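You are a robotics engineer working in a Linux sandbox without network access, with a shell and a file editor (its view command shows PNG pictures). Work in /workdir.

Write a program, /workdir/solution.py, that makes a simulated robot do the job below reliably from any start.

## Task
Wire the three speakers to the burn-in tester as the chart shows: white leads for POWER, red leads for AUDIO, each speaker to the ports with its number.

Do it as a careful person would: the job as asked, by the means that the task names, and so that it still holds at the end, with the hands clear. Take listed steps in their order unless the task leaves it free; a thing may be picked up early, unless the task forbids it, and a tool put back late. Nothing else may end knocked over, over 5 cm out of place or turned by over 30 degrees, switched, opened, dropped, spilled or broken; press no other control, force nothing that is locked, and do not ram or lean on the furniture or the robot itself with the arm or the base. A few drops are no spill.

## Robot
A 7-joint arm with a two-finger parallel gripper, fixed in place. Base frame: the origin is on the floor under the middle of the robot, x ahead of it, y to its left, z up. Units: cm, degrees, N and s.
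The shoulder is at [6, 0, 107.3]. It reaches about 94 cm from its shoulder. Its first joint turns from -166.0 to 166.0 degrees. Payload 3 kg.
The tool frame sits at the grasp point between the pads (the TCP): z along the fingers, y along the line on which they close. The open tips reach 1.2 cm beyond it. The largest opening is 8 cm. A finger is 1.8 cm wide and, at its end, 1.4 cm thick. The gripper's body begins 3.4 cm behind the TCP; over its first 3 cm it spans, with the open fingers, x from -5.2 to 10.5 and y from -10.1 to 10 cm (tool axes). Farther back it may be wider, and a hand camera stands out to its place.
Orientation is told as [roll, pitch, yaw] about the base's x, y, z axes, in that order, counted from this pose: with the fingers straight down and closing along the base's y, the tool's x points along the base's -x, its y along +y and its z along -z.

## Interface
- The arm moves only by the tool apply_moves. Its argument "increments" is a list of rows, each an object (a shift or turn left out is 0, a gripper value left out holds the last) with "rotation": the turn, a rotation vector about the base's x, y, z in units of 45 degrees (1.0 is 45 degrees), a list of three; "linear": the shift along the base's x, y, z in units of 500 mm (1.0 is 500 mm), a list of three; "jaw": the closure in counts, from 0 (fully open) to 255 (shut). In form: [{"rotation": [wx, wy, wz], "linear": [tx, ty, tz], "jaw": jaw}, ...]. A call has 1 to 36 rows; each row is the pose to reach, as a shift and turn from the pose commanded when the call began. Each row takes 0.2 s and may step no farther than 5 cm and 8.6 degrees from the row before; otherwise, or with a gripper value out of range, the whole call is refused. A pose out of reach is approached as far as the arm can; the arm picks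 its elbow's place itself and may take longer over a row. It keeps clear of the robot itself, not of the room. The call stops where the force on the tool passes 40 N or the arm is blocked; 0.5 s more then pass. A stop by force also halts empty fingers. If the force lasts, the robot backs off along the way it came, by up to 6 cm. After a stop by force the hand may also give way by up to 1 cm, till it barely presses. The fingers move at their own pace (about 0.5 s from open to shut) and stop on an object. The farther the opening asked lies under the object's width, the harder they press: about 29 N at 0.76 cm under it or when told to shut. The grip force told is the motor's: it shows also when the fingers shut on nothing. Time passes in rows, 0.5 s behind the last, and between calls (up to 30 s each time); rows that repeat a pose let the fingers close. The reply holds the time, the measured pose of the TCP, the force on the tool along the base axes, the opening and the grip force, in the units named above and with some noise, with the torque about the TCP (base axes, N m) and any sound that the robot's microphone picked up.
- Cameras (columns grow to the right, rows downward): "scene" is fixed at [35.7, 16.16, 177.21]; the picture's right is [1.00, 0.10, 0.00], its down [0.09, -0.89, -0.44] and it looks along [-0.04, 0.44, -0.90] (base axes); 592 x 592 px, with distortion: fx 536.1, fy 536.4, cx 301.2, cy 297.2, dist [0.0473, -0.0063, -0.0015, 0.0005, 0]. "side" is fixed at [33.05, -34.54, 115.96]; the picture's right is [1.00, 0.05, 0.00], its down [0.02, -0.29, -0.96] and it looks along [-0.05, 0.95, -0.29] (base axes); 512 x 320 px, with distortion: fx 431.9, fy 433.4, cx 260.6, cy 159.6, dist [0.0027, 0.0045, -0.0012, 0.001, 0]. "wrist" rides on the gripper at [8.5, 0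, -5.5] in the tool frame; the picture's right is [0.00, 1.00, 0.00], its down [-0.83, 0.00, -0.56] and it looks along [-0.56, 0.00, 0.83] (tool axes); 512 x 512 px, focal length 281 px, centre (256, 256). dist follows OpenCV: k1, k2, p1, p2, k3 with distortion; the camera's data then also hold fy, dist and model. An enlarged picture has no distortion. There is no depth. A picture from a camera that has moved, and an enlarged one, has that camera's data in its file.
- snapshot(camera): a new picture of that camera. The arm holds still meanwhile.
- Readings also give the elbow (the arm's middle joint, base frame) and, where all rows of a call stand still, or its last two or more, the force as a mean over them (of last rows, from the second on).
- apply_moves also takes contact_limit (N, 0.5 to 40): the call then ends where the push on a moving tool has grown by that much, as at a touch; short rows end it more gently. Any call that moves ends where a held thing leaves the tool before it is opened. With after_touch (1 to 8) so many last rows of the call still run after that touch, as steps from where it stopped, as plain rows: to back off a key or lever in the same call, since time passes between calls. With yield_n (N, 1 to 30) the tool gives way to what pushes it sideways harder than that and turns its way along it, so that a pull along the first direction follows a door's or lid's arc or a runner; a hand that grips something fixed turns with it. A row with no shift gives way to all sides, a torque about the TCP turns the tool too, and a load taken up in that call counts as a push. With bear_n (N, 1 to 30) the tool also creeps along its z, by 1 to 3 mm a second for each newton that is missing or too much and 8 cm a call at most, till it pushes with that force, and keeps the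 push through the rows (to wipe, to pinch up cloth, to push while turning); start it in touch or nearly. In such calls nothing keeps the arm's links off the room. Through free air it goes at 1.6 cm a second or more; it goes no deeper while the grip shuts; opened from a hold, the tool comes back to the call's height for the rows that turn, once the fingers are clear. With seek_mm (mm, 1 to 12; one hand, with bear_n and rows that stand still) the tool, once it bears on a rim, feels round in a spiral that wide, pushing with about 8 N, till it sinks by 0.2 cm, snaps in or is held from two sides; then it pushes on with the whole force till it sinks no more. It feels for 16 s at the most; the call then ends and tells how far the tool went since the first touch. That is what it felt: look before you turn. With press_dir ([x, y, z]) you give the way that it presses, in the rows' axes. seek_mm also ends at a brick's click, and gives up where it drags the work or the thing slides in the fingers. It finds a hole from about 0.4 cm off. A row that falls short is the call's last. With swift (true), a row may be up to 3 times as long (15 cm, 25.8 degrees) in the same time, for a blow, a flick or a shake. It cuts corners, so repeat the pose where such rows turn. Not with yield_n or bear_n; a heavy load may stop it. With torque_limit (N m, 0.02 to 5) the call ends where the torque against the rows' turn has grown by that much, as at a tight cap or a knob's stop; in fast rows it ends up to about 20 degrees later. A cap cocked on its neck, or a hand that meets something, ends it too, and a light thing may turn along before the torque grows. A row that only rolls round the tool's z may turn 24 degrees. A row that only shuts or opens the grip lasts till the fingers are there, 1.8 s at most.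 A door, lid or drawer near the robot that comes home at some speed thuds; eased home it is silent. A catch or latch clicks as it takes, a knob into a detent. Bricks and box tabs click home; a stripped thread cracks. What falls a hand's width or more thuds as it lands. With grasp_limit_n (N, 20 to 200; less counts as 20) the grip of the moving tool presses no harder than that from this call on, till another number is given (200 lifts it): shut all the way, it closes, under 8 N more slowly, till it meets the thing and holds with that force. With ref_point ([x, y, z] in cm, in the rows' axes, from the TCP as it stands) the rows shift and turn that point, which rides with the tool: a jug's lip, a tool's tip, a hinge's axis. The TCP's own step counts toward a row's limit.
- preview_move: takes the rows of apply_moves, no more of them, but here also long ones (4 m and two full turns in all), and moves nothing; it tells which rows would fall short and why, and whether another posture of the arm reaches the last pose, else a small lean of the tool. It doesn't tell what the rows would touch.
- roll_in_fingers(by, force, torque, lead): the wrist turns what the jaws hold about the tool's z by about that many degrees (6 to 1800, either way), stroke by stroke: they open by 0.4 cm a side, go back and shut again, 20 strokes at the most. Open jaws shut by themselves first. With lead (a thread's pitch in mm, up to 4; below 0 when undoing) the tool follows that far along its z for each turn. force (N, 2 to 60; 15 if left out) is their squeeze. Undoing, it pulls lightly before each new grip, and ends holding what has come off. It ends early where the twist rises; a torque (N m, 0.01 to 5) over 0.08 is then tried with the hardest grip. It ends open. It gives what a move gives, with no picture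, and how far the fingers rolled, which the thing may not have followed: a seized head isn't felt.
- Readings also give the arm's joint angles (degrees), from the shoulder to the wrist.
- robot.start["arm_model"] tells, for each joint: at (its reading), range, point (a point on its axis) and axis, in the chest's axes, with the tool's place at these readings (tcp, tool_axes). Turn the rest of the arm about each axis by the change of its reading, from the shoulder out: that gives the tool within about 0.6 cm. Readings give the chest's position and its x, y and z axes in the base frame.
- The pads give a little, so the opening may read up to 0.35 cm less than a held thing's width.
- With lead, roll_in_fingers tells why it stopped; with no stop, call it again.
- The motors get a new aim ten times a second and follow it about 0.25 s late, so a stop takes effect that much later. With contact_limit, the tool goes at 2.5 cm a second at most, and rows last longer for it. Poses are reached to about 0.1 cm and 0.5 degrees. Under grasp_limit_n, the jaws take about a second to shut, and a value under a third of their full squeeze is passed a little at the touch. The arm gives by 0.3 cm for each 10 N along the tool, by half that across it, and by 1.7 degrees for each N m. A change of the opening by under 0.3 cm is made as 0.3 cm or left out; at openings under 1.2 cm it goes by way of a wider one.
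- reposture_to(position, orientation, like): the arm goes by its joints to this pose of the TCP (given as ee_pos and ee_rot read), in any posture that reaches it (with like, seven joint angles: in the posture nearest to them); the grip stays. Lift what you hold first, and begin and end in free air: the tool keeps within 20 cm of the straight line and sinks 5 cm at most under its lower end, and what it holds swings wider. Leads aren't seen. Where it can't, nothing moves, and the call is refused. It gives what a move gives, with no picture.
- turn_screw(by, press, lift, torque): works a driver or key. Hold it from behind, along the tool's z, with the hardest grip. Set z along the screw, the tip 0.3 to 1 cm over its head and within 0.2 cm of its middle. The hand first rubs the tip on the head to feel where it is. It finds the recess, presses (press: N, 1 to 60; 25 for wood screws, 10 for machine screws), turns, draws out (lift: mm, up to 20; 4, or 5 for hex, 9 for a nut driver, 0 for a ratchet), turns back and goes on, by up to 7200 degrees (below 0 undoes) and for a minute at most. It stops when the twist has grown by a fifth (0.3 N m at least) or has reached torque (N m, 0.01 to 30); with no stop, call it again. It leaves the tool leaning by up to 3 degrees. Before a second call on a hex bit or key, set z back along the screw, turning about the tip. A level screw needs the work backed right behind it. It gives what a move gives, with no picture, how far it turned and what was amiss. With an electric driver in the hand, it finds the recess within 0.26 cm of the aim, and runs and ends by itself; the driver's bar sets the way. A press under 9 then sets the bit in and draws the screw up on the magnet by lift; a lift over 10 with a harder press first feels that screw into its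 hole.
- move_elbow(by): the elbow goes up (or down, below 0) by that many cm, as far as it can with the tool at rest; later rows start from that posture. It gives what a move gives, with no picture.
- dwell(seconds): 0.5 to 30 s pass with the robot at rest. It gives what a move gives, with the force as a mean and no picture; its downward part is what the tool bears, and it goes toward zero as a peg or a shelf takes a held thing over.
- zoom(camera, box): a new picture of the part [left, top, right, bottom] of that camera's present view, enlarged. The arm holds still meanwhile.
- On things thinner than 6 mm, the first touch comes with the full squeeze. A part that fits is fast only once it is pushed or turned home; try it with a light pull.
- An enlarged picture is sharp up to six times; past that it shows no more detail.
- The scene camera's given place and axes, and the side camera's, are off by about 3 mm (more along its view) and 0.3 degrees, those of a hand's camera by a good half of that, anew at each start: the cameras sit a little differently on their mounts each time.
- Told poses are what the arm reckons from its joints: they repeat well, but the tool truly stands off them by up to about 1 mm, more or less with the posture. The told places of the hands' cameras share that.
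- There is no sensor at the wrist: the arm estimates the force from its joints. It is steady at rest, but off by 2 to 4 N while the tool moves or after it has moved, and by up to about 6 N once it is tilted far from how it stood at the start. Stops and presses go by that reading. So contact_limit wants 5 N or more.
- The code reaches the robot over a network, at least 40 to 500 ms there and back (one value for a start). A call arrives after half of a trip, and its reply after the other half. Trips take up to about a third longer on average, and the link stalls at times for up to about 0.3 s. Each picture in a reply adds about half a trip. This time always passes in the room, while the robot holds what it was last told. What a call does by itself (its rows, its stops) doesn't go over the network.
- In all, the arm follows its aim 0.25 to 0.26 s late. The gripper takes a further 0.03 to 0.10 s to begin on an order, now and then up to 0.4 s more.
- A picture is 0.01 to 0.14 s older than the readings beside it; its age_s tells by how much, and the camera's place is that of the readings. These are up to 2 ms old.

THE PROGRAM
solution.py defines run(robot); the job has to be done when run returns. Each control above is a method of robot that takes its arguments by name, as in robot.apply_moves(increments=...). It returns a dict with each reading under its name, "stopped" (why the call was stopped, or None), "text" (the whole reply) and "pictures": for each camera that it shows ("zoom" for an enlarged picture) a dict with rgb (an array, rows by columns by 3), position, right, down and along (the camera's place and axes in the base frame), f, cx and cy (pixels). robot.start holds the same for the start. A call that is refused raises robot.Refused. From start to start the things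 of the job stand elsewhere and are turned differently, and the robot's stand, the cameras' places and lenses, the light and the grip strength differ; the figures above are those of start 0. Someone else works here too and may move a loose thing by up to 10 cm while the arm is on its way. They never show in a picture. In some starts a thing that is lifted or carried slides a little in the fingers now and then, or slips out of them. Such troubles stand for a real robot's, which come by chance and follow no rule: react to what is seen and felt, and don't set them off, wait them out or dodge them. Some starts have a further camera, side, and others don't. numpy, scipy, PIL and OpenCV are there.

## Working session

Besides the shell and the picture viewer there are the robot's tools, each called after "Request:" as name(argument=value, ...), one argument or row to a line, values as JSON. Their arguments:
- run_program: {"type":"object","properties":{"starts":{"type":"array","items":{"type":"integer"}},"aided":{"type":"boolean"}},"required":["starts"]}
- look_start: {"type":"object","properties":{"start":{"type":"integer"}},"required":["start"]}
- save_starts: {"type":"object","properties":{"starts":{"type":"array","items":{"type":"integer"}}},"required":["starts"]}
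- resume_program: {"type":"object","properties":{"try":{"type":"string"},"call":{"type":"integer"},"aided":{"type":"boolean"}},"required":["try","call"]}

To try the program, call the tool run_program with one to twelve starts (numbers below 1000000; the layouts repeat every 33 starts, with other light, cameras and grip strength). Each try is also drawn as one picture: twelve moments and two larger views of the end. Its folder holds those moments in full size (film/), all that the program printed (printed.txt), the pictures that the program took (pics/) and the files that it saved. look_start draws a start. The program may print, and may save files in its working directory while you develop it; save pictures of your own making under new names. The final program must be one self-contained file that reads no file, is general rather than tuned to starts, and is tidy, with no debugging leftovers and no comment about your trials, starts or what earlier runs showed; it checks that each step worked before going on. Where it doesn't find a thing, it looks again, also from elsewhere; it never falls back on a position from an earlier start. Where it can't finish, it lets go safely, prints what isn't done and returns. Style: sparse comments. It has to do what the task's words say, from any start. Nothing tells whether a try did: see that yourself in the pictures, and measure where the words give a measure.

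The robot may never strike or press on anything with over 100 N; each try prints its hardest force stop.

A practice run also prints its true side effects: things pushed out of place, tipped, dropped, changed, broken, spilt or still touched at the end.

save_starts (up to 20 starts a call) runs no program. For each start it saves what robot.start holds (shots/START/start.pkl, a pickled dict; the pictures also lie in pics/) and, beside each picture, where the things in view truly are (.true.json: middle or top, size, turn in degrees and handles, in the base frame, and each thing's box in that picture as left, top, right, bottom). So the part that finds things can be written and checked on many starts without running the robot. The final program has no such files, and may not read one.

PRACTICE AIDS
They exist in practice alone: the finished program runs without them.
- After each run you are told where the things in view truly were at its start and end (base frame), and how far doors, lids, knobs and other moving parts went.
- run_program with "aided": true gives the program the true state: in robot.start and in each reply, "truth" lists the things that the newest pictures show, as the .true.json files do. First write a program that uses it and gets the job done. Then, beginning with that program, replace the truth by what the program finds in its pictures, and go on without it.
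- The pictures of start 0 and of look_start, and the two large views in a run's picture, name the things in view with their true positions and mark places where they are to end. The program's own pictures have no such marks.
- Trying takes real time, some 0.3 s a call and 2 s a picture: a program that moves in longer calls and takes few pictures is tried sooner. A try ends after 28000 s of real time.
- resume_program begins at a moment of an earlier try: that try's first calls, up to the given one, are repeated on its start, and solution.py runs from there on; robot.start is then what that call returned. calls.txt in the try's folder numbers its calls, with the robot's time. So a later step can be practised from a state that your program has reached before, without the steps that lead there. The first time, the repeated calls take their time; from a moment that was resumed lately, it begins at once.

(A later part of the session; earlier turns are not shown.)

Request:
run_program(
  starts=[132,133,135,136,137,146,149,155,156,158,150,154],
)

```text
start 132: the program ran to its end; ended at 904 s after 520 calls; force stops 0; side effects: none; picture: runs/033_start132/film.png
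truly, at the start (base frame, cm): white power lead middle [31.3, 61.5, 74.2]; wide white plug middle [19.3, 70.8, 74.4], turned 53.0 degrees; slim white plug middle [43.2, 52.3, 74.4], turned -128.0 degrees; red audio lead middle [40.1, 48.9, 74.6]; red plug middle [38.4, 64.1, 74.6], turned -169.0 degrees; red plug middle [43.1, 33.7, 74.5], turned 12.0 degrees; white power lead middle [18.5, 58.0, 74.2]; wide white plug middle [9.8, 70.4, 74.4], turned 35.0 degrees; slim white plug middle [27.1, 45.7, 74.4], turned -145.0 degrees; red audio lead middle [44.5, 53.6, 74.2]; red plug middle [35.0, 65.8, 74.5], turned 38.0 degrees; red plug middle [53.9, 41.5, 74.5], turned -142.0 degrees; white power lead middle [29.4, 69.0, 74.2]; wide white plug middle [19.6, 80.5, 74.4], turned 40.0 degrees; slim white plug middle [39.0, 57.5, 74.4], turned -140.0 degrees; red audio lead middle [43.8, 43.2, 74.4]
truly, at the end (base frame, cm): white power lead middle [33.4, 58.9, 79.3]; wide white plug middle [35.7, 67.5, 77.1], turned -43.0 degrees; slim white plug middle [40.4, 62.9, 83.9], turned -45.0 degrees; red audio lead middle [34.8, 59.1, 78.9]; red plug middle [35.4, 68.4, 83.8], turned 135.0 degrees; red plug middle [44.7, 59.0, 77.0], turned 134.0 degrees; white power lead middle [26.7, 65.1, 79.2]; wide white plug middle [32.5, 70.8, 77.0], turned -44.0 degrees; slim white plug middle [32.4, 70.7, 83.8], turned -45.0 degrees; red audio lead middle [38.8, 53.8, 79.7]; red plug middle [43.3, 60.5, 83.8], turned -45.0 degrees; red plug middle [47.9, 55.7, 77.0], turned 130.0 degrees; white power lead middle [40.6, 54.0, 78.7]; wide white plug middle [39.1, 64.4, 77.0], turned -44.0 degrees; slim white plug middle [48.3, 54.9, 83.8], turned -45.0 degrees; red audio lead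 middle [45.4, 46.2, 79.8]
DONE 12

start 133: the program ran to its end; ended at 599 s after 439 calls; force stops 0; side effects: none; picture: runs/033_start133/film.png
truly, at the start (base frame, cm): white power lead middle [13.6, 53.0, 74.2]; wide white plug middle [4.0, 64.8, 74.4], turned 39.0 degrees; slim white plug middle [23.0, 41.3, 74.4], turned -141.0 degrees; red audio lead middle [54.2, 26.9, 74.7]; red plug middle [42.7, 36.9, 74.5], turned 51.0 degrees; red plug middle [64.5, 15.5, 74.5], turned -139.0 degrees; white power lead middle [18.1, 55.5, 74.2]; wide white plug middle [7.4, 66.1, 74.4], turned 45.0 degrees; slim white plug middle [28.7, 44.8, 74.4], turned -135.0 degrees; red audio lead middle [44.3, 40.8, 74.3]; red plug middle [32.6, 50.8, 74.5], turned 53.0 degrees; red plug middle [54.7, 29.4, 74.5], turned -143.0 degrees; white power lead middle [30.0, 63.0, 74.2]; wide white plug middle [21.9, 75.8, 74.4], turned 32.0 degrees; slim white plug middle [38.0, 50.3, 74.4], turned -148.0 degrees; red audio lead middle [58.0, 30.4, 74.7]
truly, at the end (base frame, cm): white power lead middle [40.8, 46.9, 78.7]; wide white plug middle [39.0, 57.2, 77.0], turned -43.0 degrees; slim white plug middle [48.3, 47.8, 83.8], turned -44.0 degrees; red audio lead middle [45.5, 39.2, 79.8]; red plug middle [51.2, 45.5, 77.0], turned -45.0 degrees; red plug middle [51.2, 45.4, 83.8], turned -45.0 degrees; white power lead middle [33.7, 51.7, 79.5]; wide white plug middle [35.8, 60.6, 77.0], turned -44.0 degrees; slim white plug middle [40.3, 55.8, 83.8], turned -45.0 degrees; red audio lead middle [34.1, 52.5, 78.5]; red plug middle [35.4, 61.2, 83.8], turned -45.0 degrees; red plug middle [44.7, 51.9, 77.0], turned -45.0 degrees; white power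 lead middle [26.9, 58.0, 79.1]; wide white plug middle [32.5, 63.7, 77.0], turned -43.0 degrees; slim white plug middle [32.4, 63.7, 83.9], turned -45.0 degrees; red audio lead middle [39.0, 46.4, 79.4]
DONE 12

start 135: the program ran to its end; ended at 1507 s after 780 calls; force stops 0; side effects: none; picture: runs/033_start135/film.png
truly, at the start (base frame, cm): white power lead middle [51.7, 37.9, 74.2]; wide white plug middle [51.6, 53.1, 74.4], turned 0.0 degrees; slim white plug middle [51.8, 22.9, 74.4], turned -180.0 degrees; red audio lead middle [55.5, -1.8, 74.2]; red plug middle [55.6, 13.6, 74.5], turned -1.0 degrees; red plug middle [55.3, -17.2, 74.5], turned 179.0 degrees; white power lead middle [68.7, 36.2, 74.4]; wide white plug middle [65.4, 50.9, 74.4], turned 11.0 degrees; slim white plug middle [71.6, 21.4, 74.4], turned -171.0 degrees; red audio lead middle [59.8, 10.8, 74.2]; red plug middle [59.2, 26.2, 74.5], turned 2.0 degrees; red plug middle [60.2, -4.6, 74.5], turned -178.0 degrees; white power lead middle [70.0, 30.0, 74.2]; wide white plug middle [73.1, 44.8, 74.4], turned -12.0 degrees; slim white plug middle [67.0, 15.3, 74.4], turned 168.0 degrees; red audio lead middle [61.9, -2.2, 74.2]
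truly, at the end (base frame, cm): white power lead middle [63.6, 24.8, 74.7]; wide white plug middle [60.6, 39.6, 74.6], turned 11.0 degrees; slim white plug middle [68.0, 10.5, 74.4], turned -158.0 degrees; red audio lead middle [59.9, 3.8, 74.6]; red plug middle [57.9, 18.1, 74.5], turned 28.0 degrees; red plug middle [55.2, -10.6, 74.5], turned 157.0 degrees; white power lead middle [56.8, -5.8, 74.6]; wide white plug middle [57.1, 9.3, 74.5], turned 1.0 degrees; slim white plug middle [55.3, -20.8, 74.4], turned 170.0 degrees; red audio lead middle [60.4, 10.6, 74.3]; red plug middle [59.3, 26.0, 74.5], turned 2.0 degrees; red plug middle [60.4, -4.8, 74.5], turned 174.0 degrees; white power lead middle [60.2, 22.9, 75.0]; wide white plug middle [56.0, 32.7, 74.9], turned 78.0 degrees; slim white plug middle [55.5, 10.1, 74.9], turned 168.0 degrees; red audio lead middle [62.1, -2.3, 74.3]
DONE 0

start 136: the program ran to its end; ended at 624 s after 459 calls; force stops 0; side effects: none; picture: runs/033_start136/film.png
truly, at the start (base frame, cm): white power lead middle [5.4, 61.7, 74.2]; wide white plug middle [-4.9, 72.8, 74.4], turned 43.0 degrees; slim white plug middle [15.5, 50.7, 74.4], turned -137.0 degrees; red audio lead middle [33.0, 37.7, 74.2]; red plug middle [23.0, 49.4, 74.5], turned 40.0 degrees; red plug middle [42.9, 25.9, 74.5], turned -140.0 degrees; white power lead middle [8.6, 65.1, 74.2]; wide white plug middle [-2.5, 75.4, 74.4], turned 47.0 degrees; slim white plug middle [19.6, 54.8, 74.4], turned -133.0 degrees; red audio lead middle [50.3, 39.2, 74.2]; red plug middle [42.0, 52.2, 74.5], turned 32.0 degrees; red plug middle [58.5, 26.1, 74.5], turned -148.0 degrees; white power lead middle [18.8, 66.9, 74.2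]; wide white plug middle [5.2, 73.6, 74.4], turned 64.0 degrees; slim white plug middle [32.3, 60.2, 74.4], turned -116.0 degrees; red audio lead middle [42.3, 38.0, 74.2]
truly, at the end (base frame, cm): white power lead middle [33.6, 54.1, 78.7]; wide white plug middle [32.0, 64.4, 77.0], turned -44.0 degrees; slim white plug middle [41.2, 55.0, 83.8], turned -45.0 degrees; red audio lead middle [31.7, 53.8, 80.0]; red plug middle [40.8, 55.7, 77.0], turned -45.0 degrees; red plug middle [36.2, 60.4, 83.8], turned -45.0 degrees; white power lead middle [26.4, 58.9, 79.7]; wide white plug middle [28.7, 67.6, 77.0], turned -44.0 degrees; slim white plug middle [33.2, 62.9, 83.8], turned -49.0 degrees; red audio lead middle [38.5, 46.2, 79.5]; red plug middle [44.1, 52.4, 77.0], turned -45.0 degrees; red plug middle [44.1, 52.5, 83.8], turned -45.0 degrees; white power lead middle [19.8, 65.1, 79.2]; wide white plug middle [25.5, 70.9, 77.0], turned -45.0 degrees; slim white plug middle [25.3, 70.7, 83.8], turned -45.0 degrees; red audio lead middle [26.9, 59.6, 78.5]
DONE 12

start 137: the program ran to its end; ended at 666 s after 441 calls; force stops 0; side effects: none; picture: runs/033_start137/film.png
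truly, at the start (base frame, cm): white power lead middle [16.5, 58.2, 74.2]; wide white plug middle [6.6, 69.7, 74.4], turned 41.0 degrees; slim white plug middle [26.3, 46.9, 74.4], turned -139.0 degrees; red audio lead middle [37.9, 38.2, 74.2]; red plug middle [28.4, 50.4, 74.5], turned 38.0 degrees; red plug middle [47.4, 26.1, 74.5], turned -142.0 degrees; white power lead middle [12.9, 64.9, 74.2]; wide white plug middle [2.1, 75.6, 74.4], turned 46.0 degrees; slim white plug middle [23.5, 54.4, 74.4], turned -135.0 degrees; red audio lead middle [37.8, 55.4, 74.3]; red plug middle [27.4, 66.7, 74.5], turned 43.0 degrees; red plug middle [48.3, 44.1, 74.5], turned -137.0 degrees; white power lead middle [31.0, 68.4, 74.2]; wide white plug middle [21.4, 80.1, 74.4], turned 34.0 degrees; slim white plug middle [42.5, 59.0, 74.4], turned -121.0 degrees; red audio lead middle [42.2, 42.1, 74.2]
truly, at the end (base frame, cm): white power lead middle [37.1, 57.6, 78.8]; wide white plug middle [35.5, 67.9, 77.0], turned -45.0 degrees; slim white plug middle [44.8, 58.5, 83.8], turned -45.0 degrees; red audio lead middle [35.2, 57.4, 79.9]; red plug middle [44.4, 59.3, 77.0], turned -45.0 degrees; red plug middle [39.7, 63.9, 83.8], turned -45.0 degrees; white power lead middle [29.9, 62.5, 79.2]; wide white plug middle [32.3, 71.2, 77.0], turned -44.0 degrees; slim white plug middle [36.8, 66.4, 83.8], turned -45.0 degrees; red audio lead middle [42.0, 49.8, 79.7]; red plug middle [47.7, 56.1, 83.8], turned -45.0 degrees; red plug middle [47.7, 56.0, 77.0], turned -46.0 degrees; white power lead middle [23.3, 68.6, 79.3]; wide white plug middle [29.0, 74.3, 77.1], turned -44.0 degrees; slim white plug middle [28.9, 74.3, 83.9], turned -45.0 degrees; red audio lead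 middle [30.6, 63.4, 78.7]
DONE 12

start 146: the program ran to its end; ended at 664 s after 460 calls; force stops 0; side effects: none; picture: runs/033_start146/film.png
truly, at the start (base frame, cm): white power lead middle [65.0, 35.8, 74.2]; wide white plug middle [62.7, 50.8, 74.4], turned 9.0 degrees; slim white plug middle [66.9, 20.9, 74.4], turned -173.0 degrees; red audio lead middle [53.2, 6.3, 74.2]; red plug middle [54.1, 21.7, 74.5], turned -3.0 degrees; red plug middle [52.3, -9.1, 74.5], turned 177.0 degrees; white power lead middle [50.9, 33.9, 74.2]; wide white plug middle [50.8, 49.1, 74.4], turned 0.0 degrees; slim white plug middle [50.9, 18.9, 74.4], turned -180.0 degrees; red audio lead middle [58.6, 1.9, 74.2]; red plug middle [58.1, 17.3, 74.5], turned 2.0 degrees; red plug middle [59.1, -13.5, 74.5], turned -178.0 degrees; white power lead middle [65.8, 42.3, 74.2]; wide white plug middle [62.6, 57.1, 74.4], turned 13.0 degrees; slim white plug middle [68.8, 27.6, 74.4], turned -168.0 degrees; red audio lead middle [60.6, 11.9, 74.2]
truly, at the end (base frame, cm): white power lead middle [66.9, 19.3, 78.9]; wide white plug middle [73.1, 27.8, 77.0], turned -87.0 degrees; slim white plug middle [73.0, 14.7, 83.8], turned -89.0 degrees; red audio lead middle [65.6, 20.8, 79.9]; red plug middle [73.4, 15.5, 77.0], turned -90.0 degrees; red plug middle [73.3, 22.1, 83.8], turned -90.0 degrees; white power lead middle [65.6, 30.2, 79.2]; wide white plug middle [73.1, 32.5, 76.9], turned -88.0 degrees; slim white plug middle [73.0, 25.9, 83.8], turned -90.0 degrees; red audio lead middle [66.4, 28.2, 78.7]; red plug middle [73.4, 20.1, 77.0], turned -90.0 degrees; red plug middle [73.3, 33.3, 83.8], turned -90.0 degrees; white power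 lead middle [65.7, 34.6, 79.7]; wide white plug middle [73.1, 37.0, 77.0], turned -88.0 degrees; slim white plug middle [73.0, 37.1, 83.8], turned -90.0 degrees; red audio lead middle [64.9, 10.6, 79.7]
DONE 12

start 149: the program ran to its end; ended at 604 s after 471 calls; force stops 0; side effects: none; picture: runs/033_start149/film.png
truly, at the start (base frame, cm): white power lead middle [10.6, 56.4, 74.2]; wide white plug middle [0.4, 67.6, 74.4], turned 42.0 degrees; slim white plug middle [20.7, 45.2, 74.4], turned -138.0 degrees; red audio lead middle [36.3, 34.2, 74.2]; red plug middle [25.7, 45.3, 74.5], turned 43.0 degrees; red plug middle [46.9, 22.9, 74.5], turned -137.0 degrees; white power lead middle [16.3, 48.0, 74.2]; wide white plug middle [5.6, 58.7, 74.4], turned 45.0 degrees; slim white plug middle [26.9, 37.4, 74.4], turned -135.0 degrees; red audio lead middle [43.0, 50.0, 74.3]; red plug middle [33.2, 61.6, 74.5], turned 51.0 degrees; red plug middle [52.1, 37.8, 74.5], turned -136.0 degrees; white power lead middle [27.3, 60.6, 74.2]; wide white plug middle [17.2, 71.8, 74.4], turned 42.0 degrees; slim white plug middle [37.5, 49.5, 74.4], turned -137.0 degrees; red audio lead middle [46.0, 46.9, 74.4]
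truly, at the end (base frame, cm): white power lead middle [30.2, 55.1, 79.7]; wide white plug middle [32.3, 63.9, 76.9], turned -42.0 degrees; slim white plug middle [36.8, 59.3, 83.9], turned -45.0 degrees; red audio lead middle [30.5, 56.0, 78.6]; red plug middle [41.1, 55.4, 77.0], turned -45.0 degrees; red plug middle [31.8, 64.8, 83.8], turned -46.0 degrees; white power lead middle [37.2, 50.4, 78.9]; wide white plug middle [35.5, 60.8, 77.0], turned -43.0 degrees; slim white plug middle [44.8, 51.4, 83.9], turned -45.0 degrees; red audio lead middle [41.9, 42.7, 79.8]; red plug middle [47.6, 48.9, 83.8], turned -45.0 degrees; red plug middle [47.7, 48.9, 77.0], turned -45.0 degrees; white power lead middle [23.3, 61.6, 79.0]; wide white plug middle [29.0, 67.3, 77.0], turned -44.0 degrees; slim white plug middle [28.9, 67.2, 83.8], turned -45.0 degrees; red audio lead middle [35.3, 50.2, 79.7]
DONE 12

start 155: the program ran to its end; ended at 678 s after 496 calls; force stops 0; side effects: none; picture: runs/033_start155/film.png
truly, at the start (base frame, cm): white power lead middle [10.4, 54.8, 74.2]; wide white plug middle [0.3, 66.1, 74.4], turned 42.0 degrees; slim white plug middle [20.5, 43.6, 74.4], turned -138.0 degrees; red audio lead middle [52.7, 32.5, 74.2]; red plug middle [46.3, 46.5, 74.5], turned 24.0 degrees; red plug middle [59.1, 18.5, 74.5], turned -155.0 degrees; white power lead middle [14.6, 59.0, 74.2]; wide white plug middle [3.9, 69.7, 74.4], turned 45.0 degrees; slim white plug middle [25.2, 48.3, 74.4], turned -135.0 degrees; red audio lead middle [40.0, 44.4, 74.2]; red plug middle [29.5, 55.7, 74.5], turned 43.0 degrees; red plug middle [50.5, 33.2, 74.5], turned -137.0 degrees; white power lead middle [29.1, 64.9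, 74.2]; wide white plug middle [17.9, 75.0, 74.4], turned 48.0 degrees; slim white plug middle [40.3, 54.8, 74.4], turned -132.0 degrees; red audio lead middle [39.7, 33.4, 74.2]
truly, at the end (base frame, cm): white power lead middle [29.9, 55.4, 79.2]; wide white plug middle [32.3, 64.1, 76.9], turned -44.0 degrees; slim white plug middle [36.8, 59.3, 83.9], turned -44.0 degrees; red audio lead middle [41.8, 42.8, 79.7]; red plug middle [47.6, 48.9, 77.0], turned -45.0 degrees; red plug middle [47.7, 48.9, 83.8], turned -45.0 degrees; white power lead middle [37.3, 50.5, 79.1]; wide white plug middle [35.5, 60.7, 77.0], turned -43.0 degrees; slim white plug middle [44.8, 51.4, 83.8], turned -45.0 degrees; red audio lead middle [31.1, 56.8, 79.3]; red plug middle [41.1, 55.4, 77.0], turned -45.0 degrees; red plug middle [31.9, 64.8, 83.8], turned -45.0 degrees; white power lead middle [23.4, 61.6, 79.1]; wide white plug middle [29.0, 67.3, 77.0], turned -43.0 degrees; slim white plug middle [28.9, 67.2, 83.8], turned -44.0 degrees; red audio lead middle [35.2, 50.5, 80.0]
DONE 12

start 156: the program ran to its end; ended at 683 s after 511 calls; force stops 0; side effects: none; picture: runs/033_start156/film.png
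truly, at the start (base frame, cm): white power lead middle [55.1, 13.6, 74.2]; wide white plug middle [53.8, 28.7, 74.4], turned 5.0 degrees; slim white plug middle [56.2, -1.4, 74.4], turned -175.0 degrees; red audio lead middle [59.4, 0.0, 74.2]; red plug middle [57.4, 15.3, 74.5], turned 7.0 degrees; red plug middle [61.4, -15.2, 74.5], turned -173.0 degrees; white power lead middle [51.6, 26.9, 74.2]; wide white plug middle [52.2, 42.0, 74.4], turned -2.0 degrees; slim white plug middle [51.1, 11.8, 74.4], turned 178.0 degrees; red audio lead middle [48.8, -8.1, 74.2]; red plug middle [45.8, 7.0, 74.5], turned 11.0 degrees; red plug middle [51.7, -23.3, 74.5], turned -169.0 degrees; white power lead middle [66.0, 23.4, 74.2]; wide white plug middle [66.7, 38.5, 74.4], turned -3.0 degrees; slim white plug middle [65.3, 8.4, 74.4], turned 177.0 degrees; red audio lead middle [65.8, 0.6, 74.2]
truly, at the end (base frame, cm): white power lead middle [61.0, 5.5, 80.0]; wide white plug middle [68.1, 12.8, 76.9], turned 93.0 degrees; slim white plug middle [67.9, -0.2, 83.8], turned 88.0 degrees; red audio lead middle [62.5, 14.2, 78.9]; red plug middle [68.3, 18.3, 83.8], turned -90.0 degrees; red plug middle [68.4, 5.1, 77.0], turned -88.0 degrees; white power lead middle [60.0, 14.1, 79.2]; wide white plug middle [68.0, 17.6, 77.0], turned -91.0 degrees; slim white plug middle [68.0, 10.9, 83.8], turned -90.0 degrees; red audio lead middle [60.5, 5.7, 80.0]; red plug middle [68.3, 0.5, 77.0], turned -90.0 degrees; red plug middle [68.3, 7.1, 83.8], turned -90.0 degrees; white power lead middle [59.7, 22.4, 80.3]; wide white plug middle [68.0, 22.1, 77.0], turned -89.0 degrees; slim white plug middle [67.9, 22.1, 83.8], turned -90.0 degrees; red audio lead middle [59.9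, -4.4, 79.7]
DONE 12

start 158: the program ran to its end; ended at 765 s after 490 calls; force stops 0; side effects: none; picture: runs/033_start158/film.png
truly, at the start (base frame, cm): white power lead middle [47.9, 42.7, 74.2]; wide white plug middle [47.9, 57.8, 74.4], turned 0.0 degrees; slim white plug middle [47.9, 27.7, 74.4], turned 180.0 degrees; red audio lead middle [52.3, -1.7, 74.2]; red plug middle [49.9, 13.5, 74.5], turned 9.0 degrees; red plug middle [54.5, -16.9, 74.5], turned -171.0 degrees; white power lead middle [52.0, 41.4, 74.2]; wide white plug middle [52.0, 56.6, 74.4], turned 0.0 degrees; slim white plug middle [52.0, 26.4, 74.4], turned -180.0 degrees; red audio lead middle [64.0, 19.3, 74.3]; red plug middle [60.2, 34.2, 74.5], turned 17.0 degrees; red plug middle [66.6, 4.2, 74.5], turned -172.0 degrees; white power lead middle [57.2, 44.9, 74.2]; wide white plug middle [57.4, 60.1, 74.4], turned -1.0 degrees; slim white plug middle [57.0, 29.9, 74.4], turned 179.0 degrees; red audio lead middle [60.2, 6.9, 74.2]
truly, at the end (base frame, cm): white power lead middle [60.3, 28.0, 79.3]; wide white plug middle [68.1, 32.5, 77.0], turned -89.0 degrees; slim white plug middle [68.0, 25.9, 83.9], turned -90.0 degrees; red audio lead middle [60.7, 20.9, 80.0]; red plug middle [68.4, 15.5, 77.0], turned -90.0 degrees; red plug middle [68.3, 22.1, 83.8], turned -90.0 degrees; white power lead middle [59.9, 37.0, 79.5]; wide white plug middle [68.1, 37.1, 77.0], turned -88.0 degrees; slim white plug middle [68.0, 37.1, 83.8], turned -90.0 degrees; red audio lead middle [59.8, 10.4, 79.6]; red plug middle [68.3, 10.9, 77.0], turned -90.0 degrees; red plug middle [68.3, 10.9, 83.8], turned -90.0 degrees; white power lead middle [61.9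, 19.6, 78.4]; wide white plug middle [68.1, 27.9, 77.1], turned -89.0 degrees; slim white plug middle [68.0, 14.7, 83.9], turned -90.0 degrees; red audio lead middle [62.0, 28.9, 79.0]
DONE 12

start 150: the program ran to its end; ended at 742 s after 552 calls; force stops 0; side effects: none; picture: runs/033_start150/film.png
truly, at the start (base frame, cm): white power lead middle [18.1, 41.6, 74.2]; wide white plug middle [3.0, 42.8, 74.4], turned 86.0 degrees; slim white plug middle [33.0, 40.5, 74.4], turned -94.0 degrees; red audio lead middle [57.8, 41.8, 74.2]; red plug middle [42.4, 42.1, 74.5], turned 89.0 degrees; red plug middle [73.2, 41.4, 74.5], turned -91.0 degrees; white power lead middle [15.9, 47.3, 74.2]; wide white plug middle [0.7, 47.0, 74.4], turned 91.0 degrees; slim white plug middle [30.9, 47.6, 74.4], turned -89.0 degrees; red audio lead middle [42.9, 54.1, 74.2]; red plug middle [27.6, 52.6, 74.5], turned 96.0 degrees; red plug middle [58.2, 55.6, 74.5], turned -84.0 degrees; white power lead middle [21.1, 56.2, 74.2]; wide white plug middle [6.3, 53.1, 74.4], turned 102.0 degrees; slim white plug middle [35.8, 59.3, 74.4], turned -78.0 degrees; red audio lead middle [43.2, 62.1, 74.2]
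truly, at the end (base frame, cm): white power lead middle [39.8, 56.2, 78.7]; wide white plug middle [32.2, 63.1, 77.0], turned 0.0 degrees; slim white plug middle [45.4, 62.9, 83.7], turned 0.0 degrees; red audio lead middle [49.4, 54.8, 80.0]; red plug middle [49.1, 63.4, 77.0], turned 0.0 degrees; red plug middle [49.1, 63.3, 83.8], turned 1.0 degrees; white power lead middle [22.9, 55.0, 79.3]; wide white plug middle [23.0, 63.0, 77.0], turned 0.0 degrees; slim white plug middle [23.0, 63.0, 83.8], turned 0.0 degrees; red audio lead middle [39.5, 55.4, 79.7]; red plug middle [44.5, 63.3, 77.0], turned 0.0 degrees; red plug middle [37.9, 63.2, 83.8], turned 1.0 degrees; white power lead middle [32.0, 55.4, 78.9]; wide white plug middle [27.6, 63.0, 76.9], turned 3.0 degrees; slim white plug middle [34.2, 63.0, 83.8], turned 1.0 degrees; red audio lead middle [32.1, 56.2, 78.6]
DONE 12

start 154: the program ran to its end; ended at 762 s after 479 calls; force stops 0; side effects: none; picture: runs/033_start154/film.png
truly, at the start (base frame, cm): white power lead middle [24.1, 56.5, 74.2]; wide white plug middle [13.9, 67.6, 74.4], turned 42.0 degrees; slim white plug middle [34.2, 45.4, 74.4], turned -138.0 degrees; red audio lead middle [62.0, 33.7, 74.5]; red plug middle [60.0, 48.9, 74.5], turned -179.0 degrees; red plug middle [67.1, 19.3, 74.5], turned 28.0 degrees; white power lead middle [29.0, 66.8, 74.4]; wide white plug middle [23.3, 80.7, 74.4], turned 24.0 degrees; slim white plug middle [35.1, 53.1, 74.4], turned -152.0 degrees; red audio lead middle [50.7, 38.2, 74.3]; red plug middle [41.3, 50.4, 74.5], turned 35.0 degrees; red plug middle [60.5, 26.3, 74.5], turned -140.0 degrees; white power lead middle [28.9, 67.5, 74.2]; wide white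 plug middle [18.3, 78.2, 74.4], turned 35.0 degrees; slim white plug middle [39.3, 56.8, 74.4], turned -148.0 degrees; red audio lead middle [54.1, 53.2, 74.7]
truly, at the end (base frame, cm): white power lead middle [34.0, 64.9, 79.3]; wide white plug middle [39.6, 70.8, 77.0], turned -42.0 degrees; slim white plug middle [39.5, 70.8, 83.8], turned -45.0 degrees; red audio lead middle [52.4, 46.5, 79.7]; red plug middle [58.3, 52.5, 77.0], turned 134.0 degrees; red plug middle [58.3, 52.5, 83.8], turned 135.0 degrees; white power lead middle [40.6, 58.9, 79.1]; wide white plug middle [42.9, 67.6, 76.9], turned -44.0 degrees; slim white plug middle [47.4, 62.9, 83.8], turned -45.0 degrees; red audio lead middle [41.1, 60.8, 79.0]; red plug middle [51.7, 59.0, 77.0], turned -45.0 degrees; red plug middle [42.4, 68.3, 83.8], turned -46.0 degrees; white power lead middle [47.9, 54.1, 78.2]; wide white plug middle [46.1, 64.3, 77.0], turned -44.0 degrees; slim white plug middle [55.4, 54.9, 83.7], turned -45.0 degrees; red audio lead middle [45.8, 54.0, 80.1]
DONE 12
```

```bash
cd /workdir; ls; wc -l src/*; head -30 runs/033_start135/log.txt | cut -c1-250
```

```text
base.py
build.sh
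cross.pkl
dbg.py
dev.py
dv.py
e1.py
e10.py
e11.py
e12.py
e13.py
e14.py
e15.py
e16.py
e2.py
e3.py
e4.py
e5.py
e6.py
e7.py
e8.py
e9.py
ed.py
exp.py
frames.pkl
keep_015.py
kin.py
lay.py
lg.py
lg.sh
lgs.sh
m1.py
m2.py
m3.py
m4.py
mkres.py
mont.py
ov.py
p1.py
p2.py
p3.py
p4.py
p5.py
pf.sh
pics
pp.py
pq.py
res.py
runs
shots
solution.py
src
start0
sv.py
sv2.py
t1.py
t10.py
t11.py
t12.py
t13.py
t14.py
t15.py
t16.py
t2.py
t3.py
t4.py
t5.py
t6.py
t7.py
t8.py
t9.py
v
w32.pkl
x1.py
x2.py
x3.py
x4.py
x5.py
  122 src/10_arm.py
  215 src/20_view.py
   65 src/30_tester.py
  319 src/40_leads.py
  332 src/50_plan.py
  470 src/60_work.py
 1523 total
0 t2 found [74.53 19.36 73.3 ] -89.93 [ 0.69  0.2  -0.13] -0.34
1 t16 calibrated [-0.1   0.4   0.48] 82.00 [0.02 0.79 0.56] 0.65 0.66
2 t21 survey w@[-31. -10.]:30 w@[-25.  -2.]:30 w@[-33. -24.]:30 s@[-2. -3.]:30 s@[ 4. -8.]:30 s@[ -3. -23.]:30 r@[  6. -13.]:30 r@[  6. -19.]:30 r@[ -7. -16.]:30 r@[ 24. -14.]:30 r@[ 37. -12.]:30 r@[ 36. -19.]:30
3 t21 crossing [-9.9  -5.12] -0.53
4 t21 job wide [-31.34  -9.86] 99 0 0.00 2.90 3 3.3
5 t21 job wide [-25.43  -2.15] 77 0 0.00 inf 3 10.7
6 t21 job wide [-33.49 -23.51] 90 0 0.00 1.40 6 0
7 t21 job red [  6.31 -13.07] 90 5 0.71 1.60 3.00 0
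8 t21 job red [  5.97 -19.15] 89 5 0.00 1.60 6.00 0
9 t21 job red [ -6.58 -15.67] 91 5 0.00 1.60 3.00 0
10 t21 job red [ 23.53 -14.35] -89 5 1.00 3.50 3.00 0
11 t21 job red [ 36.61 -12.35] -89 5 0.00 5.60 3.00 0
12 t21 job red [ 36.26 -19.11] -90 5 0.00 4.90 6.00 0
13 t32 close
14 t32 trouble the plug is no longer where it was seen None
15 t40 survey w@[-31. -10.]:30 w@[-25.  -2.]:30 w@[-33. -24.]:30 s@[-2. -3.]:30 s@[ 4. -8.]:30 s@[ -3. -23.]:30 r@[  6. -19.]:30 r@[  6. -13.]:30 r@[ -7. -16.]:30 r@[ 24. -14.]:30 r@[ 37. -12.]:30 r@[ 36. -19.]:30
16 t40 crossing [-9.54 -5.13] 0.00
17 t40 job wide [-31.38  -9.87] 99 0 0.00 2.80 3 7.0
18 t40 job wide [-25.44  -2.16] 76 0 0.00 inf 3 7.0
19 t40 job wide [-33.34 -23.52] 89 0 0.00 1.70 6 0
20 t40 job red [  5.95 -19.15] 89 5 0.00 1.60 6.00 0
21 t40 job red [  6.32 -13.06] 90 5 0.71 1.60 3.00 0
22 t40 job red [ -6.55 -15.66] 91 5 0.00 1.60 3.00 0
23 t40 job red [ 23.52 -14.35] -89 5 0.95 3.50 3.00 0
24 t40 job red [ 36.56 -12.35] -89 5 0.00 5.60 3.00 0
25 t40 job red [ 36.25 -19.11] -90 5 0.00 4.90 6.00 0
26 t49 close
27 t49 trouble the plug is no longer where it was seen None
28 t56 survey w@[-31. -10.]:30 w@[-33. -23.]:30 s@[-2. -3.]:30 s@[ 4. -8.]:30 s@[ -3. -23.]:30 w@[-25.  -2.]:30 r@[  6. -19.]:30 r@[  6. -13.]:30 r@[ -7. -16.]:30 r@[ 23. -14.]:30 r@[ 36. -19.]:30 r@[ 37. -12.]:30
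29 t56 crossing [-9.75 -5.1 ] -0.27
```

```bash
cd /workdir; cat src/10_arm.py src/20_view.py
```

```text
import itertools

import cv2
import numpy as np
from scipy import ndimage
from scipy.optimize import least_squares
from scipy.spatial import cKDTree
from scipy.spatial.transform import Rotation

X, Y, Z = np.eye(3)
DOWN = np.diag([-1.0, 1.0, -1.0])


class Trouble(Exception):
    """A step did not work."""


def vec(*a):
    return np.array(a, float)


def unit(a):
    return a / np.maximum(np.linalg.norm(a, axis=-1, keepdims=True), 1e-9)


def wrap(deg):
    return (deg + 180) % 360 - 180


def turn(axis, deg):
    """Rotation matrices about coordinate axis 0, 1 or 2."""
    a = np.radians(deg)
    m = np.zeros(np.shape(a) + (3, 3))
    i, j = (axis + 1) % 3, (axis + 2) % 3
    m[..., axis, axis] = 1
    m[..., i, i] = m[..., j, j] = np.cos(a)
    m[..., j, i] = np.sin(a)
    m[..., i, j] = -np.sin(a)
    return m


def rotvec(m):
    return Rotation.from_matrix(m).as_rotvec(degrees=True)


def rotmat(v):
    return Rotation.from_rotvec(v, degrees=True).as_matrix()


# ---------------------------------------------------------------- kinematics

class Kinematics:
    UPPER, FORE, HAND = vec(8.25, 0, 31.6), vec(-8.25, 0, 38.4), vec(-8.8, 0, 20.7)
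    MAST = vec(-17, 18)  # the stand's mast, from the shoulder

    def __init__(self, start):
        model = start["arm_model"]
        self.shoulder = vec(*start["chest position"]) + model["point"][1]
        self.low, self.high = np.array(model["range"], float).T

    def forward(self, q):
        """TCP, tool axes and Jacobian (cm and radians) for rows of joint angles."""
        r, p, points, axes = np.tile(np.eye(3), (len(q), 1, 1)), np.tile(self.shoulder, (len(q), 1)), [], []
        for i, link in enumerate((0 * X, 0 * X, self.UPPER, self.FORE, 0 * X, self.HAND, 0 * X)):
            points.append(p)
            axes.append(r[:, :, 2 - i % 2])
            r = r @ turn(2 - i % 2, q[:, i])
            p = p + r @ link
        axes = np.array(axes)
        return p, r, np.concatenate([np.cross(axes, p - np.array(points)), 20 * axes], 2).transpose(1, 2, 0)

    def postures(self, p, r, step=3.0):
        """All joint angles within the ranges that reach a pose, sampled along the last joint."""
        q7 = np.arange(self.low[6], self.high[6], step)
        r6 = r @ turn(2, -q7)
        d = np.einsum("nji,nj->ni", r6, p - r6 @ self.HAND - self.shoulder)
        a, b = np.linalg.norm(self.UPPER), np.linalg.norm(self.FORE)
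        straight = np.arctan2(self.UPPER[0], self.UPPER[2]) - np.arctan2(self.FORE[0], self.FORE[2])
        found = []
        with np.errstate(invalid="ignore", divide="ignore"):
            q4 = np.degrees(straight + np.arccos(((d * d).sum(1) - a * a - b * b) / (2 * a * b)))
            v = turn(1, -q4) @ self.UPPER + self.FORE
            for side in (1, -1):
                s5 = -d[:, 1] / v[:, 0]
                c5 = side * np.sqrt(1 - s5 * s5)
                q5 = np.degrees(np.arctan2(s5, c5))
                q6 = np.degrees(np.arctan2(v[:, 0] * c5, v[:, 2]) - np.arctan2(d[:, 0], d[:, 2]))
                q6 = wrap(q6 - 70) + 70
                r3 = r6 @ turn(1, -q6) @ turn(2, -q5) @ turn(1, -q4)
                for s in (1, -1):
                    q1 = np.arctan2(s * r3[:, 1, 2], s * r3[:, 0, 2])
                    q3 = np.arctan2(s * r3[:, 2, 1], -s * r3[:, 2, 0])
                    q2 = s * np.arccos(r3[:, 2, 2])
                    found.append(np.c_[np.degrees(np.c_[q1, q2, q3]), q4, q5, q6, q7])
            q = np.concatenate(found)
            return q[((q > self.low) & (q < self.high)).all(1)]

    def strain(self, q):
        """How awkward postures are: near a limit or a singularity, or with the elbow low, far back or by the mast."""
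        room = np.minimum(q - self.low, self.high - q)
        x, y, z = (turn(2, q[:, 0]) @ turn(1, q[:, 1]) @ turn(2, q[:, 2]) @ self.UPPER).T
        agility = np.linalg.svd(self.forward(q)[2], compute_uv=False)[:, -1]
        mast = np.hypot(x - self.MAST[0], y - self.MAST[1])
        return ((np.maximum(0, 20 - room) ** 2).sum(1) / 30 + (np.maximum(0, 14 - z) / 6) ** 2 + (32 - z) / 15
                + np.maximum(0, 15.5 - mast) ** 2 + (np.maximum(0, -x - 14) / 4) ** 2 + np.maximum(0, 4.5 - agility) ** 2)

    def worst_strain(self, q, path):
        """The arm follows a path with the least joint motion; this is the worst that it meets on the way."""
        worst = self.strain(q)
        for goal, goal_r in path:
            before, free = q, np.ones(q.shape, bool)
            for _ in range(4):
                p, r, jac = self.forward(q)
                miss = np.c_[goal - p, 20 * np.radians(rotvec(goal_r @ r.transpose(0, 2, 1)))]
                jac = jac * free[:, None]
                inverse = jac.transpose(0, 2, 1) @ np.linalg.inv(jac @ jac.transpose(0, 2, 1) + 0.05 * np.eye(6))
                q = q + np.clip(np.degrees((inverse @ miss[..., None])[..., 0]), -15, 15)
                free &= (q >= self.low) & (q <= self.high)
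                q = np.clip(q, self.low, self.high)
            jerk = np.maximum(0, np.abs(q - before).max(1) - 15)
            worst = np.maximum(worst, self.strain(q) + jerk + 100 * (np.linalg.norm(miss, axis=1) > 0.6))
        return worst


# ---------------------------------------------------------------- cameras

class View:
    """A picture with its camera: place p, and axes (right, down, along) as columns of r."""

    def __init__(self, data):
        self.rgb = data["rgb"]
        self.p = vec(*data["position"])
        u, _, v = np.linalg.svd(np.c_[data["right"], data["down"], data["along"]])
        self.r = u @ v
        self.f, self.c = data["f"], vec(data["cx"], data["cy"])
        self.lens = np.array([[self.f, 0, self.c[0]], [0, data.get("fy", self.f), self.c[1]], [0, 0, 1]])
        self.dist = np.array(data.get("dist", [0] * 5), float)

    def pixel(self, points):
        q = (np.asarray(points) - self.p) @ self.r
        return q[..., :2] / np.maximum(q[..., 2:], 1e-3) * self.f + self.c

    def ray(self, pixels):
        pixels = np.asarray(pixels, float)
        n = cv2.undistortPoints(pixels.reshape(-1, 1, 2), self.lens, self.dist).reshape(-1, 2)
        return (np.c_[n, np.ones(len(n))] @ self.r.T).reshape(pixels.shape[:-1] + (3,))

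    def hit(self, pixels, axis, level):
        """Where the rays of pixels meet the plane on which a coordinate has this level."""
        ray = self.ray(pixels)
        return self.p + ray * ((level - self.p[axis]) / ray[..., axis])[..., None]

    def shows(self, points, margin=0):
        uv = self.pixel(points)
        return ((uv > margin) & (uv < vec(*self.rgb.shape[1::-1]) - 1 - margin)).all(-1)

    def sample(self, points, image=None):
        uv = self.pixel(points).astype(np.float32)
        image = self.rgb if image is None else image
        return cv2.remap(image, uv[..., 0], uv[..., 1], cv2.INTER_LINEAR, borderMode=cv2.BORDER_REPLICATE)


def grid(origin, a, b, span_a, span_b, step):
    """Points of a plane, rows along b and columns along a."""
    s, t = (np.arange(lo, hi + step / 2, step) for lo, hi in (span_a, span_b))
    return origin + s[None, :, None] * a + t[:, None, None] * b


# ---------------------------------------------------------------- the arm

TOO_AWKWARD = 30.0


def hand(heading, lean):
    """Tool axes with the camera behind the fingers, which lean forward along the heading."""
    return turn(2, 90 + heading) @ turn(1, -lean) @ DOWN


def between(p0, r0, p1, r1, step=4.5, swing=8.0):
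    w = rotvec(r1 @ r0.T)
    n = max(1, int(np.ceil(max(np.linalg.norm(p1 - p0) / step, np.linalg.norm(w) / swing))))
    return [(p0 + (p1 - p0) * k / n, rotmat(w * k / n) @ r0) for k in range(1, n + 1)]


def route(stops):
    return [pose for a, b in zip(stops, stops[1:]) for pose in between(*a, *b)]


class Arm:
    """The robot, with all poses in a working frame that can be set."""

    def __init__(self, robot):
        self.robot, self.kin = robot, Kinematics(robot.start)
        self.origin, self.axes = np.zeros(3), np.eye(3)
        self.mount_shift, self.mount_turn = np.zeros(3), np.eye(3)
        self.read(robot.start)
        self.wrist = View(robot.start["pictures"]["wrist"])

    def read(self, reply):
        self.reply = reply
        self.p = (vec(*reply["ee_pos"]) - self.origin) @ self.axes
        self.r = self.axes.T @ Rotation.from_euler("xyz", reply["ee_rot"], degrees=True).as_matrix() @ DOWN
        self.q, self.width = vec(*reply["joint angles"]), reply["grip_width"]
        self.force = vec(*reply["force"]) @ self.axes
        self.stopped = reply["stopped"]
        self.holding = reply["grasp_force"] > 5 and self.width > 0.08

    def shift_frame(self, origin, yaw):
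        self.origin, self.axes = self.origin + self.axes @ origin, self.axes @ turn(2, yaw)
        self.read(self.reply)

    def in_base(self, p, r):
        return self.origin + self.axes @ p, self.axes @ r

    def rows(self, path, gap=None):
        rows = [{"linear": list(self.axes @ (p - self.p) / 50),
                 "rotation": list(self.axes @ rotvec(r @ self.r.T) / 45)} for p, r in path]
        for row in rows if gap is not None else ():
            row["jaw"] = int(np.clip(round(255 * (1 - gap / 8.1)), 0, 255))
        return rows

    def run(self, path, gap=None, **options):
        self.read(self.robot.apply_moves(increments=self.rows(path, gap), **options))

    def line(self, p, r=None, gap=None, step=4.5, rest=1, **options):
        path = between(self.p, self.r, p, self.r if r is None else r, step)
        self.run(path + path[-1:] * rest, gap, **options)

    def go(self, *stops, gap=None, **options):
        """Moves through free air, and makes sure of getting there."""
        path = route([(self.p, self.r), *stops])
        while path:
            start, part, path = (self.p, self.r), path[:34], path[34:]
            self.run(between(*start, *part[0])[:-1] + part + part[-1:] * (not path), gap, **options)
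            if self.stopped or np.linalg.norm(self.p - part[-1][0]) > 1 or np.linalg.norm(rotvec(self.r @ part[-1][1].T)) > 3:
                raise Trouble("the arm did not get where it was sent")

    def best_posture(self, stops):
        """Strain and joint angles of the posture to begin these stops in."""
        q = self.kin.postures(*self.in_base(*stops[0]))
        if not len(q):
            return np.inf, None
        far = np.abs(q - self.q).max(1) / 80
        order = np.argsort(self.kin.strain(q) + far)[:60]
        strain = self.kin.worst_strain(q[order], [self.in_base(*pose) for pose in route(stops)])
        best = (strain + far[order]).argmin()
        return strain[best], q[order[best]]

    def strain_from_here(self, stops):
        return self.kin.worst_strain(self.q[None], [self.in_base(*pose) for pose in route([(self.p, self.r), *stops])])[0]

    def grip(self, gap):
        self.line(self.p, gap=gap)

    def repose(self, p, r, like):
        p, r = self.in_base(p, r)
        angles = Rotation.from_matrix(r @ DOWN).as_euler("xyz", degrees=True)
        try:
            self.read(self.robot.reposture_to(position=list(p), orientation=list(angles), like=list(like)))
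        except self.robot.Refused:
            note('refused', self.q, like)
            return False
        if self.stopped:
            raise Trouble("the arm was stopped on its way")
        return True

    def pose_at(self, q):
        p, r, _ = self.kin.forward(q[None])
        return (p[0] - self.origin) @ self.axes, self.axes.T @ r[0]

    def round_the_mast(self):
        """For an arm that starts behind the mast: leans away from it and passes it with the forearm upright."""
        self.line(self.p + vec(-10, -2, 0) @ self.axes)
        for goal in ((130, -30, 45, 110, 0, 80), (130, -30, 45, 25, 0, 40), (130, -30, -60, 25, 0, 40), (110, -30, -60, 110, 0, 80)):
            goal = vec(*goal, 60)
            for q in np.linspace(self.q, goal, int(np.abs(goal - self.q).max() / 25) + 2)[1:]:
                self.repose(*self.pose_at(q), q)
                note('round', q, self.q)

    def begin(self, stops, posture):
        """Goes to the first of these stops, in a posture from which the others can be reached."""
        if self.repose(*stops[0], posture):
            return
        for part in (0.5, 0.3, 0.7):
            q = self.q + part * (posture - self.q)
            p, r = self.pose_at(q)
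            if self.repose(vec(p[0], min(p[1], -12), max(p[2], 32)), r, q) and self.repose(*stops[0], posture):
                return
        self.go(stops[0])
        if not self.repose(*stops[0], posture) and self.strain_from_here(stops) > TOO_AWKWARD:
            raise Trouble("the arm found no posture for the move")

    def view(self, data):
        view = View(data)
        view.p = (view.p + view.r @ self.mount_shift - self.origin) @ self.axes
        view.r = self.axes.T @ view.r @ self.mount_turn
        return view

    def photo(self):
        return self.view(self.robot.snapshot(camera="wrist")["pictures"]["wrist"])

    def zoom_pixel(self, centre, times):
        size = self.wrist.rgb.shape[0]
        half = int(size / times / 2)
        x, y = (int(v) for v in np.clip(centre, half, size - half))
        return self.view(self.robot.zoom(camera="wrist", box=[x - half, y - half, x + half, y + half])["pictures"]["zoom"])

    def zoom(self, point, times):
        q = ((point - self.p) @ self.r - EYE[0]) @ EYE[1]
        return self.zoom_pixel(q[:2] / q[2] * self.wrist.f + self.wrist.c, times)


PAD_CORNER = vec(1.04, 0.81, -0.76)
EYE = vec(8.5, 0, -5.55), np.c_[Y, -0.827 * X - 0.5622 * Z, -0.5622 * X + 0.827 * Z]


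def pad_corner(view, side):
    """Pixel of the pointed outer corner of a dark finger pad."""
    value = cv2.GaussianBlur(view.rgb.max(2).astype(np.float32), (0, 0), 1)
    pad = np.median(value[200:320, 200:312])
    _, labels, stats, _ = cv2.connectedComponentsWithStats((value < 1.45 * pad + 8).astype(np.uint8))
    rows, cols = np.nonzero(labels[170:400] == 1 + stats[1:, 4].argmax())
    tip = cols * side >= (cols * side).max() - 1
    return vec((cols * side).max() * side, 170 + rows[tip].mean())


def fit_mount(sights):
    """Shift and turn of the hand camera off its told place, from pad corners at known openings."""
    def misses(x):
        out = []
        for view, side, width in sights:
            corner = PAD_CORNER * vec(1, side, 1) + side * width / 2 * Y
            q = ((corner - EYE[0]) @ EYE[1] - x[:3]) @ turn(2, x[3])
            out += list(q[:2] / q[2] * view.f + view.c - pad_corner(view, side))
        return out
    fit = least_squares(misses, np.zeros(4))
    return fit.x[:3], turn(2, fit.x[3]), np.abs(fit.fun).max()
```

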